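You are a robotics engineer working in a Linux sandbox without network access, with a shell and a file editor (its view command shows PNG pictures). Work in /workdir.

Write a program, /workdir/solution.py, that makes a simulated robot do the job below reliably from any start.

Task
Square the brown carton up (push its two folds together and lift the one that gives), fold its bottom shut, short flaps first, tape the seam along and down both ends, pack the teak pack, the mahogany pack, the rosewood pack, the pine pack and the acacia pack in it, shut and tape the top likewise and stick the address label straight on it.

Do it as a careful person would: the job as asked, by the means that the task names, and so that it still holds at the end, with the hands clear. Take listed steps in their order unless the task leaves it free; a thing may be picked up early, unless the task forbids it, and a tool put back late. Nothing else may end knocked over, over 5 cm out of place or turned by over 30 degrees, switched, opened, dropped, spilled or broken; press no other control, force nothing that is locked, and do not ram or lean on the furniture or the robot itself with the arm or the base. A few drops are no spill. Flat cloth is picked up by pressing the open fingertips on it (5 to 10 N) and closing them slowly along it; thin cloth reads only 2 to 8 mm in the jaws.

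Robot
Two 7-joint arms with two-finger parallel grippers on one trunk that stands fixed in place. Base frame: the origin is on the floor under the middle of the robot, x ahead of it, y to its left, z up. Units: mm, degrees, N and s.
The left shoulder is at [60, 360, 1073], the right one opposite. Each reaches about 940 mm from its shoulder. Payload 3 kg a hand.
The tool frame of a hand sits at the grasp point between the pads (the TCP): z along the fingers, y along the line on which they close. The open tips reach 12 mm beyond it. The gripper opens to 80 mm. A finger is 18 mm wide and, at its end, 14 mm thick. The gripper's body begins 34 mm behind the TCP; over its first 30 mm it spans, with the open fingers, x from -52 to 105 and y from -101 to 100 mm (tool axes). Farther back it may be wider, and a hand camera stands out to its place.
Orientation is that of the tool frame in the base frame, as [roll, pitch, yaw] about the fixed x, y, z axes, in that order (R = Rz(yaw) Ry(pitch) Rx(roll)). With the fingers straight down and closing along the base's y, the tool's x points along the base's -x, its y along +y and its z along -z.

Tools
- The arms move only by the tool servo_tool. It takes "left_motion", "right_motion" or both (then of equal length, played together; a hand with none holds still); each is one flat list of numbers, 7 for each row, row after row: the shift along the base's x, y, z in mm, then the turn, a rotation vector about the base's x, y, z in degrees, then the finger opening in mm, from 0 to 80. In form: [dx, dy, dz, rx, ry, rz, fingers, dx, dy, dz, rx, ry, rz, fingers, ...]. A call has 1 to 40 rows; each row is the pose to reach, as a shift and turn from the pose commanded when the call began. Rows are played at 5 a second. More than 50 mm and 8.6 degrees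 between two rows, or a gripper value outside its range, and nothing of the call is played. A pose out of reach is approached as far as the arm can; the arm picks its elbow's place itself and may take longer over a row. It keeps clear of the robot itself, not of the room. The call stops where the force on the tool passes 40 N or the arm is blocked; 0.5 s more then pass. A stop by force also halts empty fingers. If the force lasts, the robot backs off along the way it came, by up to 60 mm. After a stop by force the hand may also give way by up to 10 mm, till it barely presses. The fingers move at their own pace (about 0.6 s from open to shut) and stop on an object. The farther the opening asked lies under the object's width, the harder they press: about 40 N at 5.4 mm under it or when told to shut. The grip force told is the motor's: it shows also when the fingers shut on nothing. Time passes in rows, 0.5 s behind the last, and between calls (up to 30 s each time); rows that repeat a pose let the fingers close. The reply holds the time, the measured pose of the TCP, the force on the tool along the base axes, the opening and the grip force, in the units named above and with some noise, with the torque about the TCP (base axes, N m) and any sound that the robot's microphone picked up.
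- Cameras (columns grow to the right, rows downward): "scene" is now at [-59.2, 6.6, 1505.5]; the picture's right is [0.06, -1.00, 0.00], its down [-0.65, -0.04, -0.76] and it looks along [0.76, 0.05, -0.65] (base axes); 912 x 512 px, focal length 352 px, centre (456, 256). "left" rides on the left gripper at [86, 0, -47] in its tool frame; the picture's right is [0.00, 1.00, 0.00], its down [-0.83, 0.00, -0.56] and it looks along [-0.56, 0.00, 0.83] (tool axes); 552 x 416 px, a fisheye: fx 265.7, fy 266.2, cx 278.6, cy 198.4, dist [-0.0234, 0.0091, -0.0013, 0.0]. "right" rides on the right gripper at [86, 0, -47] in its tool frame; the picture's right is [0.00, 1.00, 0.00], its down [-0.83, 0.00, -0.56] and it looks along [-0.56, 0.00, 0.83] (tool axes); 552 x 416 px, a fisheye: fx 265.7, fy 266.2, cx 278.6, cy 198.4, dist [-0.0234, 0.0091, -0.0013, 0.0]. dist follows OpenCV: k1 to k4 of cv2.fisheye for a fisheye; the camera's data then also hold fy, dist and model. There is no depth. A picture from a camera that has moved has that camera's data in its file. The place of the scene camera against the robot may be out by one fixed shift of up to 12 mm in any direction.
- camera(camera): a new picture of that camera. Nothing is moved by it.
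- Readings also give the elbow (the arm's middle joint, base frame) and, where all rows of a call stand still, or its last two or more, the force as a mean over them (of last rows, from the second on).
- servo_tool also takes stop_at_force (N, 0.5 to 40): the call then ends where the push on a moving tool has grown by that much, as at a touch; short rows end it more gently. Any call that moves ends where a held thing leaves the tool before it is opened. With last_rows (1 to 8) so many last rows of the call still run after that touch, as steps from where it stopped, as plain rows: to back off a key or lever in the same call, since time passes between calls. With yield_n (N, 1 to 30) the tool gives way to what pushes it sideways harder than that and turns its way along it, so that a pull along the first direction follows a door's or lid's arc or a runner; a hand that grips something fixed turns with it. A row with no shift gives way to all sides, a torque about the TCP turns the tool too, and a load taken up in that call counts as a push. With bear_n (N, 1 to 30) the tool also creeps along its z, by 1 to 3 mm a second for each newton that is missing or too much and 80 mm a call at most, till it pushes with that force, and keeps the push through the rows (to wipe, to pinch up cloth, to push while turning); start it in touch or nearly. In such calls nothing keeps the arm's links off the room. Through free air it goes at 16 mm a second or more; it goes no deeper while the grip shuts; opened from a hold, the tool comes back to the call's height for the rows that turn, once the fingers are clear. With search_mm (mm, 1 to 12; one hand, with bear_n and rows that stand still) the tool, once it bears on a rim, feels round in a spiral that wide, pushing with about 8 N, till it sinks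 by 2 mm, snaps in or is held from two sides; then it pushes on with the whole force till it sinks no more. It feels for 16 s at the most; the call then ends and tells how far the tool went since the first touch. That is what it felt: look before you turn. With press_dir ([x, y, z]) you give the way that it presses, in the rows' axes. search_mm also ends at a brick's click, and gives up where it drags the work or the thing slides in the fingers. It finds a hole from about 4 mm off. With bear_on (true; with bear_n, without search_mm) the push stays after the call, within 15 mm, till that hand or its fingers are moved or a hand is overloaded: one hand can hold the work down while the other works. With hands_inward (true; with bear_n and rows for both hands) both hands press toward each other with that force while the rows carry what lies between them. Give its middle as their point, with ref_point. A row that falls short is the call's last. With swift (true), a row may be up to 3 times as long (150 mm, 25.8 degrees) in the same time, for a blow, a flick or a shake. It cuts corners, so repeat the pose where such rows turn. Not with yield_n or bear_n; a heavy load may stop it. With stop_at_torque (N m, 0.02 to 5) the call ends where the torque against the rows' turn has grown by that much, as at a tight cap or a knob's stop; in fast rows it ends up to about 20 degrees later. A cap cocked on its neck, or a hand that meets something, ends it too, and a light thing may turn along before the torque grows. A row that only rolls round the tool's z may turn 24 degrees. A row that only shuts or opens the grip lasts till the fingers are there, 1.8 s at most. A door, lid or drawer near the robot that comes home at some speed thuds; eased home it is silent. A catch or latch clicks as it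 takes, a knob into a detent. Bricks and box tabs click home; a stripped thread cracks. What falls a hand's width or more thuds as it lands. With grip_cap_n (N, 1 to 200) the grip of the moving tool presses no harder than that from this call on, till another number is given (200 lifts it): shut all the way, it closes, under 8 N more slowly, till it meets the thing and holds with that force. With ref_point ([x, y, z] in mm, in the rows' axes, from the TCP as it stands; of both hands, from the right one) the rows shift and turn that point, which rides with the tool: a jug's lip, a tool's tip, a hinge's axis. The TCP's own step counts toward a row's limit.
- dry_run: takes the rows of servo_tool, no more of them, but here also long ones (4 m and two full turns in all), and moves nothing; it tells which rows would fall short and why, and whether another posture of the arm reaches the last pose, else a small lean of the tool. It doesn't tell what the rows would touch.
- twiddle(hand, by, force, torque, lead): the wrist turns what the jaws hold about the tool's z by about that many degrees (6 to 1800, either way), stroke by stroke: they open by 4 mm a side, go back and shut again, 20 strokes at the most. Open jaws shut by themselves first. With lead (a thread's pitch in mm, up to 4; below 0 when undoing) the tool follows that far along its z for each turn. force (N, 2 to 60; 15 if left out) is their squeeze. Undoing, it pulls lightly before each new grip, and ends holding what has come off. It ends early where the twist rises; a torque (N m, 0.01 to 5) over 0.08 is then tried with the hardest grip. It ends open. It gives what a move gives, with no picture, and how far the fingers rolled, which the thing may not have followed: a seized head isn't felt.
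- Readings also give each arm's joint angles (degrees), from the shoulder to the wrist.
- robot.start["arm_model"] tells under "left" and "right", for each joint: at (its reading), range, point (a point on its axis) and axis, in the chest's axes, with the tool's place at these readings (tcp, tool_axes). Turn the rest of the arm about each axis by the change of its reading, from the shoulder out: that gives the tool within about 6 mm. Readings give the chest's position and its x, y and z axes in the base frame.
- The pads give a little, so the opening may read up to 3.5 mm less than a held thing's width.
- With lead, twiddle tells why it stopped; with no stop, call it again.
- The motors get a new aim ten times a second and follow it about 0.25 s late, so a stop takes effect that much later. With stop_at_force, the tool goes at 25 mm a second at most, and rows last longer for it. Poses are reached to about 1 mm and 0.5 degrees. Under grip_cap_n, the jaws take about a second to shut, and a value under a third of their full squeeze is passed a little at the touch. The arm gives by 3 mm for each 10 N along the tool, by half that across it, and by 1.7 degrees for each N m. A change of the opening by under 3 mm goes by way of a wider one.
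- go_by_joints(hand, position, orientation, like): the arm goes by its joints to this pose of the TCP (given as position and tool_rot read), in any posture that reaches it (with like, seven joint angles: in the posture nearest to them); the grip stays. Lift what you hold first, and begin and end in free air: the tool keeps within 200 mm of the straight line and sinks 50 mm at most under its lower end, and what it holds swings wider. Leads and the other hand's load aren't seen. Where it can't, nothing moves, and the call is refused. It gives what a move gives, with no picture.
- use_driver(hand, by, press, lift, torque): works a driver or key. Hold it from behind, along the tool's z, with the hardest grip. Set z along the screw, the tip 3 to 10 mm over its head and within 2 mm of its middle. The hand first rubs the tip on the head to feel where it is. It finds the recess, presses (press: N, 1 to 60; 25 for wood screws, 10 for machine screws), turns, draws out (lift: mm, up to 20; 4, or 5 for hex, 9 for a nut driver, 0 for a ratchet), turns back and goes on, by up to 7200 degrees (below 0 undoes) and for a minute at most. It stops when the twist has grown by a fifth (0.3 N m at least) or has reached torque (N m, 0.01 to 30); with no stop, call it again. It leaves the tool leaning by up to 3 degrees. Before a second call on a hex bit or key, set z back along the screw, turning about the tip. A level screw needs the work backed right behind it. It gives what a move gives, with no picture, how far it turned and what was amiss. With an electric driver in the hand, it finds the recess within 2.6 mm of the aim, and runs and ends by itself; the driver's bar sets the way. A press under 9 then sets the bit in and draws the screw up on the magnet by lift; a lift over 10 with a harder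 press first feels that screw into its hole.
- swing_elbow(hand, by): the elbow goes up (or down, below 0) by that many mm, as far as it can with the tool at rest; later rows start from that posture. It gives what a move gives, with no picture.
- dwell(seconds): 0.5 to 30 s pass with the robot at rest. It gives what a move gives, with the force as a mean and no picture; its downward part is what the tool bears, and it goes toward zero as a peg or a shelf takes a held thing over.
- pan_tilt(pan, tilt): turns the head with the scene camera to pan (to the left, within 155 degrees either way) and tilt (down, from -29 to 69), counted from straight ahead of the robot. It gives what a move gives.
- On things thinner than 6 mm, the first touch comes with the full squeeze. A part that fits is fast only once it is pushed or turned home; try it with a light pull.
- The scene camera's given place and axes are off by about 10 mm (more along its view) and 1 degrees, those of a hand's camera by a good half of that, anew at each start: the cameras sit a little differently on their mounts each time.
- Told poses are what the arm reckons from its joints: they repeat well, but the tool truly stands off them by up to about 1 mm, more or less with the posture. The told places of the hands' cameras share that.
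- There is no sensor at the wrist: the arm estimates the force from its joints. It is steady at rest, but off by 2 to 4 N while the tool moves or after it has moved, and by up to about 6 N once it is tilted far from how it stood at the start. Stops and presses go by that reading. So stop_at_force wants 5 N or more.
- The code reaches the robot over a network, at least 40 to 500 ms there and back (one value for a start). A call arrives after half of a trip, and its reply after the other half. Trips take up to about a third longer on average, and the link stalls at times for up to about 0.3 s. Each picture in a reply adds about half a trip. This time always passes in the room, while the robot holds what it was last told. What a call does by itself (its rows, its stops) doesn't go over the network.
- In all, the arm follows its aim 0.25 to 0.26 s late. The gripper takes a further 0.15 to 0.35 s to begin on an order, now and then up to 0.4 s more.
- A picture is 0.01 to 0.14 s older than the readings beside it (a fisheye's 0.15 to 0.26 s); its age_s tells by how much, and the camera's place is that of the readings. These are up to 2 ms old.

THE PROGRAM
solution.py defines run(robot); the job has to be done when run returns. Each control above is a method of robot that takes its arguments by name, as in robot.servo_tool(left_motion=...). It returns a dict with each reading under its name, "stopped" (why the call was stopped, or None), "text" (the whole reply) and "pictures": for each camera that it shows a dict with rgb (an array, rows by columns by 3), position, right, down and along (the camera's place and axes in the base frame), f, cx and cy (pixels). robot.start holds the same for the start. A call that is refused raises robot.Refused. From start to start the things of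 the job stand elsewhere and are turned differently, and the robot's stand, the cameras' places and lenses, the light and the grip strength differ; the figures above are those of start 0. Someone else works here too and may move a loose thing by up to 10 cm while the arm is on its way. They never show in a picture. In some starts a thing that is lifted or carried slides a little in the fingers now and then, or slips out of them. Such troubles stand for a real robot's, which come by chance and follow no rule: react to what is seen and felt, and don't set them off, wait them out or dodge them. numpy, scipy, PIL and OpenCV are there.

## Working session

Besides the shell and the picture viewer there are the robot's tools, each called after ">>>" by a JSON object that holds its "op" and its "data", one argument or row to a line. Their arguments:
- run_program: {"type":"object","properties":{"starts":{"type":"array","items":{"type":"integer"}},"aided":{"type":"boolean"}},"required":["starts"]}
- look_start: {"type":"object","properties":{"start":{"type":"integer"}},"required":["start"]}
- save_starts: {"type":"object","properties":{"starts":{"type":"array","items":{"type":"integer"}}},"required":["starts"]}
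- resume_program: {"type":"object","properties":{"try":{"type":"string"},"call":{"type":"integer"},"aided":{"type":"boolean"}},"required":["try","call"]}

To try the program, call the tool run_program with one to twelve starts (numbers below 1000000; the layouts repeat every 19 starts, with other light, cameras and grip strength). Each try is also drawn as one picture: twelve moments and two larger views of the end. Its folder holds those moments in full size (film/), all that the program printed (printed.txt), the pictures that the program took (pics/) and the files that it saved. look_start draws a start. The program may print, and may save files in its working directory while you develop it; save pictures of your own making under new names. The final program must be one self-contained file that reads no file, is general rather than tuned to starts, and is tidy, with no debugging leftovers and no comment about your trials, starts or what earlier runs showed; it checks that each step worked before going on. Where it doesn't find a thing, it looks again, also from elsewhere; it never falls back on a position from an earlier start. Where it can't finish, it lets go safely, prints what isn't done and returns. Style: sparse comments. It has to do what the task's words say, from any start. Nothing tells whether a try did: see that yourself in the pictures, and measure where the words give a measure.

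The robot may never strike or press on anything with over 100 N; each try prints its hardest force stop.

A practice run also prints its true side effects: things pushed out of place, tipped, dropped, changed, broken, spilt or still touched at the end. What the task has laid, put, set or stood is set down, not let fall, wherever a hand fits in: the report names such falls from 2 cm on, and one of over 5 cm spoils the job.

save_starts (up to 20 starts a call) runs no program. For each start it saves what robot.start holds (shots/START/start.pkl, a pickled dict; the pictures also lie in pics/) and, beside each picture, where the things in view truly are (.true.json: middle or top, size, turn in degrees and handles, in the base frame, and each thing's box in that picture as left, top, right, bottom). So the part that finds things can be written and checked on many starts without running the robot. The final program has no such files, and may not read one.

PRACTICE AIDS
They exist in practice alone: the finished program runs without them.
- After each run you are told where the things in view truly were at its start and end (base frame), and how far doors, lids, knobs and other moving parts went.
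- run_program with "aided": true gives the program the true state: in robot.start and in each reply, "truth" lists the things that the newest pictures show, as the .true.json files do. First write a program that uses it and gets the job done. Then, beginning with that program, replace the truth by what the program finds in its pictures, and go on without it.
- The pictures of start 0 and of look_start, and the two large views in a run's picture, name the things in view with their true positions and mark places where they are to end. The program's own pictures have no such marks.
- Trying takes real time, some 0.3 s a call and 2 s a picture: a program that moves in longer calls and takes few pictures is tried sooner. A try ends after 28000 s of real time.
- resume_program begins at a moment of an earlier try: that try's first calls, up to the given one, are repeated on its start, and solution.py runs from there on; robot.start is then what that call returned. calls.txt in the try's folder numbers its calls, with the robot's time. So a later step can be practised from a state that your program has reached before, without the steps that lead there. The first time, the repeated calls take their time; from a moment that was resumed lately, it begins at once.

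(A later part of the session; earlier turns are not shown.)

```bash
cd /workdir/dev && wc -l p1.py p2.py p3.py && cat x2.py
```

```text
  215 p1.py
  230 p2.py
  884 p3.py
 1329 total
def wrong_gun(self, gun):
    """Lifts the gun by its handle's end, so that it swings down in a light grip, turns it and lays it down hub up."""
    b, length = self.b, 292
    to = Found(A(640, self.gun_home[1], TABLE), 0, 'lying', 1)
    to = to._replace(at=to.at + self.gun_shift(to, self.box.base))
    nose, Q = on_gun(to, length - 140, -17.5, 0), rot(Z, 180 - gun.yaw)
    end = on_gun(gun, -140, -17.5, 29 if gun.shape == 'lying' else 17)
    R = min((frame(-Z, heading(gun.yaw + k)) for k in (0, 180)), key=lambda R: max(abs(b.roll('right', p) + 45) for p in ((end, R), (nose + Z * length, Q @ R))))
    b.reach(950, right=(end + Z * 50, R, 50))
    b.mv('right', (end, R), hold=1, stop_at_force=15)
    try:
        b.mv('right', (None, None, 0), hold=6, grip_cap_n=12)
        expect(18 < b.gap('right') < 26, "the gun's handle isn't between the fingers")
        b.mv('right', (on_gun(gun, -90, -17.5, 200),), (on_gun(gun, -40, -17.5, length + 25),), step=15)
        b.mv('right', (nose - X * 60 + Z * (length + 25),), step=15)
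        b.mv('right', (None, Q @ R), turn=6)
        b.mv('right', *[(nose + rot(Y, -t) @ A(19 * ramp(t, 5, 45), 0, length), rot(Y, lerp(t, [10, 90], [-25, 0])) @ Q @ R) for t in range(10, 91, 5)], step=12, hold=1)
        b.grip('right', 50)
    finally:
        b.mv('right', (None,), grip_cap_n=200)
    self.seen['tape gun'] = to._replace(at=to.at-Y*35)


def tell(j, name):
    t = _S['truth'].get(name); L('TRUE', t and (t['centre'], t['yaw'], t['tilt']))
def exp(j, b):
    j.take_stock()
    j.box = Box(j.carton, 90, UPRIGHT); j.box.base = [patch(j.carton, 90, (200, 140))]
    j.fallen.add('tape gun')
    def gun_test():
        gun = j.see_gun()
        by = j.gun_shift(gun._replace(yaw=gun.yaw), j.box.base)
        j.awry = lambda g: True
        by = j.gun_shift(gun, j.box.base)
        del j.awry
        if by.any(): j.slide_gun(gun, by * 1.1); gun = j.see_gun()
        wrong_gun(j, gun)
        j.see_gun(); tell(j, 'red tape gun')
        j.ready_gun(); tell(j, 'red tape gun')
    def pack_test():
        j.box.base = [patch(j.carton, 90, (20, 20))]
        wood = min(WOODS, key=lambda w: b.span('left', j.seen[w].at) - 3 * min(60, room([patch(*j.seen[w][:2], (70, 60))], j.others(w))))
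        j.fallen.add(wood)
        for edge in (0, 1):
            p = j.see_pack('left', wood)
            _, R, _ = j.pack_grip('left', p.at, p.yaw)
            x, y = R[:, 0], R[:, 1]
            grip = p.at + x * 30 + Z * 19
            R0, R1 = R @ rot(Y, -32), R @ rot(Y, 58)
            if R0[2, 0] < 0: R0, R1 = R @ rot(Y, 32), R @ rot(Y, -58)
            Q = R1 @ R0.T
            grip = p.at + x * (30 * np.sign((Q @ x)[2])) + Z * 19
            b.reach(950, left=(grip + Z * 60, R0, 66)); b.mv('left', (grip,), step=10); b.grip('left', 0, hold=3)
            b.mv('left', (p.at + Z * 130,), (p.at + Z * 130, R1), step=20); b.mv('left', (p.at + Z * 79,), step=6); b.grip('left', 70); b.mv('left', (p.at + Z * 200,), step=20)
            p = j.see_pack('left', wood); tell(j, wood + ' pack')
            if edge:
                j.seen[wood] = p._replace(yaw=p.yaw + 90, at=p.at)
                j.topple('left', wood); p = j.see_pack('left', wood); tell(j, wood + ' pack')
            if p.shape in STANDING:
                j.topple('left', wood); j.see_pack('left', wood); tell(j, wood + ' pack')
    for t in (gun_test, pack_test):
        try: t()
        except Trouble as e:
            L('TROUBLE', e); print(e); j.withdraw()
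```

```bash
cd /workdir/dev && cat p1.py
```

```text
"""Squares a flat carton, tapes its bottom shut, packs five packs, tapes the top shut and labels it."""
import collections
import contextlib
import functools
import itertools

import cv2
import numpy as np
from scipy.optimize import least_squares
from scipy.spatial.transform import Rotation as Rot

X, Y, Z = np.eye(3)
FLAT = X + Y
HANDS = ('left', 'right')
TABLE = 740.
lerp = np.interp
norm = np.linalg.norm


class Trouble(Exception):
    pass


class OutOfReach(Trouble):
    pass


def expect(holds, otherwise):
    if not holds:
        raise Trouble(otherwise)


# Geometry. A pose is (place, axes, finger opening).

def A(*v): return np.array(v, float)
def sin(d): return np.sin(np.radians(d))
def cos(d): return np.cos(np.radians(d))
def unit(v): return v / norm(v)
def rot(axis, deg): return Rot.from_rotvec(unit(axis) * np.radians(deg)).as_matrix()
def angle(Ra, Rb): return np.degrees(Rot.from_matrix(Rb @ Ra.T).magnitude())
def heading(yaw): return A(cos(yaw), sin(yaw), 0)
def bearing(v): return np.degrees(np.arctan2(v[1], v[0]))
def wrap(a, period=360): return (a + period / 2) % period - period / 2
def ramp(v, lo, hi): return np.clip((v - lo) / (hi - lo), 0, 1)
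def shifted(pose, d): return (pose[0] + d, *pose[1:])
def up(pose, h): return shifted(pose, Z * h)
def at_height(pose, z): return up(pose, max(0, z - pose[0][2]))
def turned(pose, c, Q, d=0): return c + d + Q @ (pose[0] - c), Q @ pose[1], pose[2]
def plane(o, u, v, us, vs): return o + np.asarray(us)[None, :, None] * u + np.asarray(vs)[:, None, None] * v


def frame(z, x):
    z = unit(z)
    x = unit(x - z * (x @ z))
    return np.column_stack([x, np.cross(z, x), z])


DOWN = frame(-Z, -X)


def swing_twist(R):
    k = np.cross(-Z, R[:, 2])
    swing = k / (norm(k) + 1e-12) * np.arccos(np.clip(-R[2, 2], -1, 1))
    T = DOWN.T @ Rot.from_rotvec(-swing).as_matrix() @ R
    return swing, bearing(T[:, 0])


def patch(at, yaw, half, shift=(0, 0), radius=0):
    """A rectangle on the table, grown by a radius."""
    Q = np.array([[cos(yaw), -sin(yaw)], [sin(yaw), cos(yaw)]])
    return at[:2] + Q @ shift, Q, A(*half), radius


def room(these, those):
    """The least gap between two sets of rectangles."""
    gaps = [1e3]
    for (p, P, h, a), (q, Q, k, b) in itertools.product(these, those):
        C = np.abs(P.T @ Q)
        gaps.append(max(*(np.abs((q - p) @ P) - h - C @ k), *(np.abs((q - p) @ Q) - k - C.T @ h)) - a - b)
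    return min(gaps)


# The robot

SAFE = 1080.
PARK = {'left': (A(430, 470, 1100), DOWN, 80), 'right': (A(430, -470, 1100), DOWN, 80)}


class Bot:
    def __init__(self, robot):
        self.robot, self.last = robot, dict(robot.start)
        self.aim = {h: (self.pos(h), self.ori(h), 80) for h in HANDS}
        self.shoulder = {h: self.last['chest position'] + A(*self.last['arm_model'][h]['point'][0]) @ np.array(self.last['chest axes'])
                         for h in HANDS}
        self.sounds, self.pictures = [], {}
        self.mount, self.card = {}, {}
        self.stopped = set()

    def pos(self, h): return A(*self.last[h + '_position'])
    def ori(self, h): return Rot.from_euler('xyz', self.last[h + '_tool_rot'], degrees=True).as_matrix()
    def gap(self, h): return self.last[h + '_finger_gap']
    def holds(self, h): return self.aim[h][2] == 0 and self.gap(h) > 10
    def span(self, h, p): return norm((p - self.shoulder[h])[:2])

    def give(self, h):
        """How far the hand is pushed off its aim: about 1.8 N for each mm."""
        return self.pos(h) - self.aim[h][0]

    def rest(self, h):
        self.aim[h] = self.pos(h), self.ori(h), self.aim[h][2]

    def take(self, reply):
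        self.last.update(reply)
        for line in reply['text'].split('\n'):
            if line.startswith('heard:'):
                self.sounds += line[6:].replace(',', ' ').split()
        return reply

    def roll(self, h, pose):
        """The last joint's angle at a pose, with the elbow up."""
        p, R = pose[:2]
        z, S = R[:, 2], self.shoulder[h]
        fore = unit(p - S - 100 * Z)
        for _ in range(3):
            side = unit(fore - z * (fore @ z))
            to = p - 207 * z - 88 * side - S
            d = unit(to)
            a = np.degrees(np.arccos(np.clip((to @ to + 393 ** 2 - 327 ** 2) / (786 * norm(to)), -1, 1))) - 12
            fore = d * cos(a) - unit(Z - d * d[2]) * sin(a)
        return wrap(bearing(side @ R * A(-1, 1, 1)) * (1 if h == 'right' else -1) + 45) - 45

    def between(self, h, a, b):
        """Poses from a to b as a function of 0..1, the wrist rolling the way its range allows; and the turn's size."""
        size = angle(a[1], b[1])
        if size < 40:
            v = Rot.from_matrix(b[1] @ a[1].T).as_rotvec()
            return lambda t: (a[0] + (b[0] - a[0]) * t, Rot.from_rotvec(v * t).as_matrix() @ a[1], b[2]), size
        (sa, ta), (sb, tb) = swing_twist(a[1]), swing_twist(b[1])
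        roll = (self.roll(h, b) - self.roll(h, a)) * (1 if h == 'right' else -1)
        twist = roll + wrap(tb - ta - roll)

        def at(t):
            return a[0] + (b[0] - a[0]) * t, Rot.from_rotvec(sa + (sb - sa) * t).as_matrix() @ DOWN @ rot(Z, ta + twist * t), b[2]
        return at, 12 * max(angle(at(i / 12)[1], at((i + 1) / 12)[1]) for i in range(12))

    def go(self, left=None, right=None, step=45., turn=8.2, hold=0, **options):
        """Takes each hand through its list of poses; what a pose leaves out stays as it is."""
        ways = {h: w if isinstance(w, list) else [w] for h, w in zip(HANDS, (left, right)) if w is not None}
        now = {h: self.aim[h] for h in ways}
        rows = {h: [] for h in ways}
        for k in range(max(map(len, ways.values()))):
            legs, n = {}, 1
            for h, w in ways.items():
                to = tuple(c if v is None else v for v, c in zip((*w[min(k, len(w) - 1)], None, None), now[h]))
                legs[h], size = self.between(h, now[h], to)
                n = max(n, int(np.ceil(max(norm(to[0] - now[h][0]) / step, size / turn) - 1e-6)))
                now[h] = to
            for h in ways:
                rows[h] += [legs[h]((i + 1) / n) for i in range(n)]
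        self.play({h: r + r[-1:] * hold for h, r in rows.items()}, **options)

    def play(self, rows, **options):
        self.pictures = {}
        for i in range(0, len(next(iter(rows.values()))), 40):
            motion = {}
            for h, r in rows.items():
                p0, R0, _ = self.aim[h]
                motion[h + '_motion'] = [float(v) for p, R, g in r[i:i + 40]
                                         for v in (*(p - p0), *Rot.from_matrix(R @ R0.T).as_rotvec(degrees=True), g)]
            reply = self.take(self.robot.servo_tool(**motion, **options))
            self.aim.update({h: r[i:i + 40][-1] for h, r in rows.items()})
            if reply['stopped'] or 'as far as the arm can' in reply['text']:
                for h in HANDS if reply['stopped'] else rows:
                    self.rest(h)
                    self.stopped.add(h)
                raise Trouble(reply['stopped']) if reply['stopped'] else OutOfReach('a pose is out of reach')

    def mv(self, h, *way, **options):
        self.go(**{h: list(way)}, **options)

    def both(self, pairs, **options):
        self.go(*map(list, zip(*pairs)), **options)

    def grip(self, h, opening, hold=1):
        self.mv(h, (None, None, opening), hold=hold)

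    def elbows_up(self, hands):
        for h in hands:
            with contextlib.suppress(self.robot.Refused):
                self.take(self.robot.swing_elbow(hand=h, by=300))

    def reach(self, z, **poses):
        """Brings hands up to a height, across with the elbows up, and down to their poses."""
        if any(self.aim[h][0][2] < z - 5 for h in poses):
            with contextlib.suppress(OutOfReach):
                self.go(**{h: at_height(self.aim[h], z) for h in poses})
        self.elbows_up([h for h, p in poses.items() if angle(self.aim[h][1], p[1]) > 60])
        self.go(**{h: at_height(p, z) for h, p in poses.items()})
        self.elbows_up(poses)
        for h in self.stopped & set(poses):  # After a stop, only free air shows what the robot takes for its aim.
            self.rest(h)
            self.stopped.remove(h)
        if any(p[0][2] < z for p in poses.values()):
            self.go(**poses)

    def park(self, *hands):
        poses = {h: PARK[h] for h in hands or HANDS if norm(self.aim[h][0] - PARK[h][0]) > 5}
        if poses:
            self.reach(1030, **poses)

    def shoot(self, camera):
        if camera not in self.pictures:
            picture = self.take(self.robot.camera(camera=camera))['pictures'][camera]
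            self.pictures[camera] = Cam(picture, self.mount.get(camera, np.zeros(6)), self.card.get(camera))
        return self.pictures[camera]
```

```bash
cd /workdir/dev && cat p2.py
```

```text
# Seeing

SAG = 1.5


class Cam:
    """A picture with its camera; fix corrects the mount in its own axes (mm, degrees), card is the carton's colour in it."""

    def __init__(self, pic, fix=np.zeros(6), card=None):
        self.pic, self.rgb, self.card = pic, pic['rgb'], card
        R = np.column_stack([pic['right'], pic['down'], pic['along']])
        self.eye = pic['position'] + R @ fix[:3] - Z * SAG
        self.R = R @ Rot.from_rotvec(fix[3:], degrees=True).as_matrix()
        self.f, self.c = A(pic['f'], pic.get('fy', pic['f'])), A(pic['cx'], pic['cy'])
        self.dist = pic['dist'] if pic.get('model') == 'fisheye' else None

    def clear(self):
        """Where the picture isn't taken up by the lens's rim or the open fingers."""
        h, w = self.rgb.shape[:2]
        u, v = np.meshgrid(np.arange(w) - self.c[0], np.arange(h) - self.c[1])
        return (np.hypot(u, v) < 268) & (v < 170) & ((v < 78) | (np.abs(u) < 45) | (np.abs(u) > 215)) | (self.dist is None)

    def tint(self):
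        """Log brightness, red over green and green over blue, all against the carton's."""
        r, g, b = np.moveaxis(np.log((cv2.GaussianBlur(self.rgb.astype(np.float32), (0, 0), .6) + 8) / (self.card + 8)), 2, 0)
        return (r + g + b) / 3, r - g, g - b

    def like(self, colour):
        return COLOURS[colour](*self.tint)

    def bend(self, t):
        return t * np.polyval([*self.dist[::-1], 1], t * t)

    def px(self, P):
        q = (P - self.eye) @ self.R
        if self.dist is None:
            return q[..., :2] / np.maximum(q[..., 2:], 1e-6) * self.f + self.c
        r = np.hypot(q[..., :1], q[..., 1:2]) + 1e-9
        return q[..., :2] / r * self.bend(np.arctan2(r, q[..., 2:])) * self.f + self.c

    def on(self, uv, z):
        m = (uv - self.c) / self.f
        r = np.hypot(m[..., :1], m[..., 1:]) + 1e-9
        t = np.arctan(r) if self.dist is None else r
        for _ in range(0 if self.dist is None else 5):
            t = t + r - self.bend(t)
        ray = np.concatenate([m / r * np.sin(t), np.cos(t)], -1) @ self.R.T
        return self.eye + ray * (z - self.eye[2]) / ray[..., 2:]

    def at(self, image, P):
        """The image's values at these points of the room; NaN where they are out of view."""
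        uv = self.px(P).astype(np.float32)
        uv = uv.reshape(-1, *uv.shape[-2:])
        image = np.where(self.clear if image.ndim == 2 else self.clear[..., None], image, np.nan).astype(np.float32)
        return cv2.remap(image, uv, None, cv2.INTER_LINEAR, borderValue=(np.nan,) * 4).reshape(P.shape[:-1] + image.shape[2:])


def eye_pose(eye, yaw, tilt, roll=0):
    """The hand's pose for its camera at eye; with no tilt the fingers point down and it looks 34 degrees ahead."""
    R = rot(Z, yaw) @ DOWN @ rot(X, roll) @ rot(Y, tilt)
    return eye - R @ A(86, 0, -47), R, 80


def mount_error(pics):
    """From pictures taken while the camera turned on the spot: the correction under which they agree on the table."""
    fix, level, res = np.zeros(6), TABLE + 25, 1.2
    grid = plane(A(560, pics[0]['position'][1], level), X, Y, np.arange(-20, 340, res), np.arange(-270, 270, res))
    for reach_px in (16, 5):
        cams = [Cam(p, fix) for p in pics]
        maps = [c.at(cv2.GaussianBlur(np.sqrt(c.rgb.mean(2)), (0, 0), .7), grid) for c in cams]
        pairs, m = [], 11 + reach_px
        for i, j in itertools.combinations(range(len(pics)), 2):
            mask = cv2.erode(np.isfinite(maps[i] + maps[j]).astype(np.uint8), np.ones((2 * m + 3,) * 2), borderValue=0)
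            corners = cv2.goodFeaturesToTrack(np.nan_to_num(maps[i]), 60, .01, 12, mask=mask, blockSize=7)
            found = []
            for u, v in [] if corners is None else corners[:, 0].astype(int):
                fit = cv2.matchTemplate(maps[j][v - m:v + m + 1, u - m:u + m + 1], maps[i][v - 11:v + 12, u - 11:u + 12], cv2.TM_CCOEFF_NORMED)
                _, peak, _, (a, b) = cv2.minMaxLoc(fit)
                if peak > .85 and 0 < min(a, b) and max(a, b) < 2 * reach_px:
                    near = fit[b - 1:b + 2, a - 1:a + 2].astype(float)
                    gv, gu = np.gradient(near)
                    cross = (gu[2, 1] - gu[0, 1]) / 2
                    H = np.array([[np.diff(near[1], 2)[0], cross], [cross, np.diff(near[:, 1], 2)[0]]])
                    if np.linalg.eigvalsh(H)[1] < -.01:
                        d = A(a, b) - reach_px - np.linalg.solve(H, [gu[1, 1], gv[1, 1]])
                        found.append((cams[i].px(grid[v, u]), cams[j].px(grid[v, u] + A(*d, 0) * res)))
            if found:
                pairs.append((i, j, np.array(found)))

        def misfit(x):
            cs = [Cam(p, x) for p in pics]
            return np.concatenate([(cs[i].on(uv[:, 0], level) - cs[j].on(uv[:, 1], level))[:, :2].ravel() for i, j, uv in pairs] + [x / A(10, 10, 10, 1, 1, 1)])

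        out = least_squares(misfit, fix, loss='soft_l1', f_scale=.5, x_scale=A(1, 1, 1, .1, .1, .1))
        fix = out.x
    expect(len(out.fun) > 120 and np.median(np.abs(out.fun)) < 1, "a hand camera's pictures don't agree")
    return fix


def colour_of(cams, points, share):
    """The colour at these points; share picks it by brightness."""
    seen = np.vstack([c.at(c.rgb, points).reshape(-1, 3) for c in cams])
    seen = seen[np.argsort(seen.sum(1))][:np.isfinite(seen[:, 0]).sum()]
    return np.median(seen[int(len(seen) * (share - .2)):int(len(seen) * (share + .2))], 0)


def card_by_table(cams, y):
    """A first guess at the carton's colour, from the dark table's."""
    return (colour_of(cams, plane(A(570, y, TABLE), X, Y, range(0, 320, 5), range(-450, 450, 5)), .3) + 8) * A(2.6, 2.3, 1.8) - 8


def hue(a0, b0, spread, least):
    return lambda l, a, b: np.exp(-((a - a0) ** 2 + (b - b0) ** 2) / (2 * spread ** 2)) * ramp(l, least - .35, least)


COLOURS = {
    'brown': lambda l, a, b: ramp(.5 * a + .87 * b, -.2, -.07) * ramp(b - a, -.4, -.2),
    'red': lambda l, a, b: ramp(a - b, .4, .75),
    'white': hue(-.19, -.26, .1, -.05),
    'pale': lambda l, a, b: ramp(.5 * a + .87 * b, -.08, -.2) * ramp(l, -.45, -.1),
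    'teak': hue(.15, .26, .11, -.8), 'mahogany': hue(.46, .02, .14, -1), 'rosewood': hue(.19, -.38, .13, -1.2),
    'pine': hue(-.11, -.04, .06, -.1), 'acacia': hue(-.01, .05, .065, -.4),
}


class Part:
    """A block or disc of one colour in its thing's axes, given by sections: their heights above the table and sideways shifts."""

    def __init__(self, colour, at, size, heights, shifts=0, disc=False, solid=False):
        self.colour, self.at, self.half, self.disc = colour, A(*at), A(*size) / 2, disc
        self.sections = [A(0, shift, TABLE + z) for z, shift in np.broadcast(heights, shifts)]
        ring = [heading(t)[:2] for t in range(0, 360, 15)] if disc else itertools.product((-1, 1), repeat=2)
        self.corners = np.array([A(*(self.at + self.half * k), 0) + section for k in ring for section in self.sections + [Z * TABLE] * solid])

    def depth(self, u, v):
        """How far points lie within a section."""
        u, v = np.abs(u - self.at[0]), np.abs(v - self.at[1])
        return self.half[0] - np.hypot(u, v) if self.disc else np.minimum(self.half[0] - u, self.half[1] - v)

    def outline(self, eye):
        """Points of the outline as seen from the eye, and the edge's outward direction at each."""
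        rays = self.corners - eye
        hull = self.corners[cv2.convexHull((rays[:, :2] / rays[:, 2:]).astype(np.float32), returnPoints=False)[:, 0]]
        points, outs = [], []
        for p, q in zip(hull, np.roll(hull, -1, 0)):
            out = unit(np.cross(q - p, p - eye))
            for point in np.linspace(p, q, int(norm(q - p) / 7) + 2)[1:-1]:
                points.append(point)
                outs.append(out * np.sign(out @ (p - self.corners.mean(0))))
        return np.array(points), np.array(outs)


def search(cams, parts, at, within, yaws, res=3.):
    """The place and turn at which every part's sections best show its colour; and how well, up to 1."""
    n = int(max(norm(np.abs(p.at) + p.half) + np.abs(p.sections)[:, 1].max() for p in parts) / res) + 6
    xs, ys = (np.arange(-int(w / res) - n, int(w / res) + n + 1) * res for w in np.broadcast_to(within, 2))
    maps = [[np.dstack([c.at(c.like(p.colour), plane(A(at[0], at[1], s[2]), X, Y, xs, ys)) for c in cams]) for s in p.sections] for p in parts]

    @functools.cache
    def hull(k, shifts):
        seen = np.min([np.roll(m, shift, (1, 0)) for m, shift in zip(maps[k], shifts)], 0)
        count = np.isfinite(seen).sum(2)
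        return np.where(count, np.nansum(seen, 2) / np.maximum(count, 1), .3).astype(np.float32)

    u, v = np.meshgrid(*[np.arange(-n, n + 1) * res] * 2)
    top = (-1, None, None)
    for yaw in yaws:
        scores = []
        for k, p in enumerate(parts):
            d = p.depth(u * cos(yaw) + v * sin(yaw), v * cos(yaw) - u * sin(yaw))
            inside, ring = (d > 1) & (d < 30), (d < -1) & (d > -14)
            shifts = tuple((round(s[1] * sin(yaw) / res), round(-s[1] * cos(yaw) / res)) for s in p.sections)
            scores.append(cv2.matchTemplate(hull(k, shifts), (inside / inside.sum() - ring / ring.sum()).astype(np.float32), cv2.TM_CCORR))
        _, score, _, (i, j) = cv2.minMaxLoc((np.min(scores, 0) + np.mean(scores, 0)) / 2)
        top = max(top, (score, A(at[0] + xs[i + n], at[1] + ys[j + n], TABLE), yaw), key=lambda b: b[0])
    return top


def refine(cams, parts, at, yaw):
    """Draws the parts' outlines onto the edges in the pictures; also tells the share of the outline that fits."""
    maps = [(c, p, np.dstack([cv2.GaussianBlur(c.rgb.astype(np.float32), (0, 0), .7), c.like(p.colour)])) for c in cams for p in parts]
    for within in (9, 5, 3):
        Q, steps = rot(Z, yaw), np.arange(-2 * within - 6, 2 * within + 7) / 2
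        rows, total = [], 0
        for c, p, image in maps:
            points, outs = (v @ Q.T for v in p.outline((c.eye - at * FLAT) @ Q))
            pixel = norm(points + at * FLAT - c.eye, axis=1) / c.f[0]
            across = c.at(image, (points + at * FLAT)[:, None] + outs[:, None] * (pixel[:, None] * steps)[..., None])
            for point, out, size, line in zip(points, outs, pixel, across):
                if np.isfinite(line).all():
                    total += 1
                    slope, fall = norm(line[2:, :3] - line[:-2, :3], axis=1), line[:-12, 3] - line[12:, 3]
                    k = np.argmax(slope[5:-5] * fall)
                    if fall[k] > .35:
                        weight = np.maximum(slope[k + 3:k + 8] - slope[k + 5] / 2, 1e-6)
                        rows.append(A(*out[:2], np.cross(point, out)[2] * np.pi / 180, weight @ steps[k + 4:k + 9] / weight.sum() * size) / size)
        if len(rows) < 12:
            return at, yaw, 0.
        rows = np.array(rows)
        fit = least_squares(lambda x: np.r_[rows[:, :3] @ x - rows[:, 3], x / 10], np.zeros(3), loss='cauchy', f_scale=within / 5)
        at, yaw = at + A(*fit.x[:2], 0), yaw + fit.x[2]
    return at, yaw, (np.abs(fit.fun[:-3]) < 1.5).sum() / total


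Look = collections.namedtuple('Look', 'shapes yaws least')
Found = collections.namedtuple('Found', 'at yaw shape score')


def find(cams, look, at, within):
    """A thing's place on the table, its turn and which of its shapes it has; or None."""
    rough = sorted(((*search(cams, parts, at, within, look.yaws), shape) for shape, parts in look.shapes.items()), key=lambda r: -r[0])
    top, found = .35, None
    for score, at, yaw, shape in rough[:3]:
        if score > max(look.least, rough[0][0] - .12):
            at, yaw, fit = refine(cams, look.shapes[shape], at, yaw)
            if fit > top:
                top, found = fit, Found(at, yaw, shape, score)
    return found


def find_any(cams, looks, at, within):
    return next(filter(None, (find(cams, look, at, within) for look in looks)), None)


def best(finds):
    return max(filter(None, finds), key=lambda found: found.score, default=None)
```

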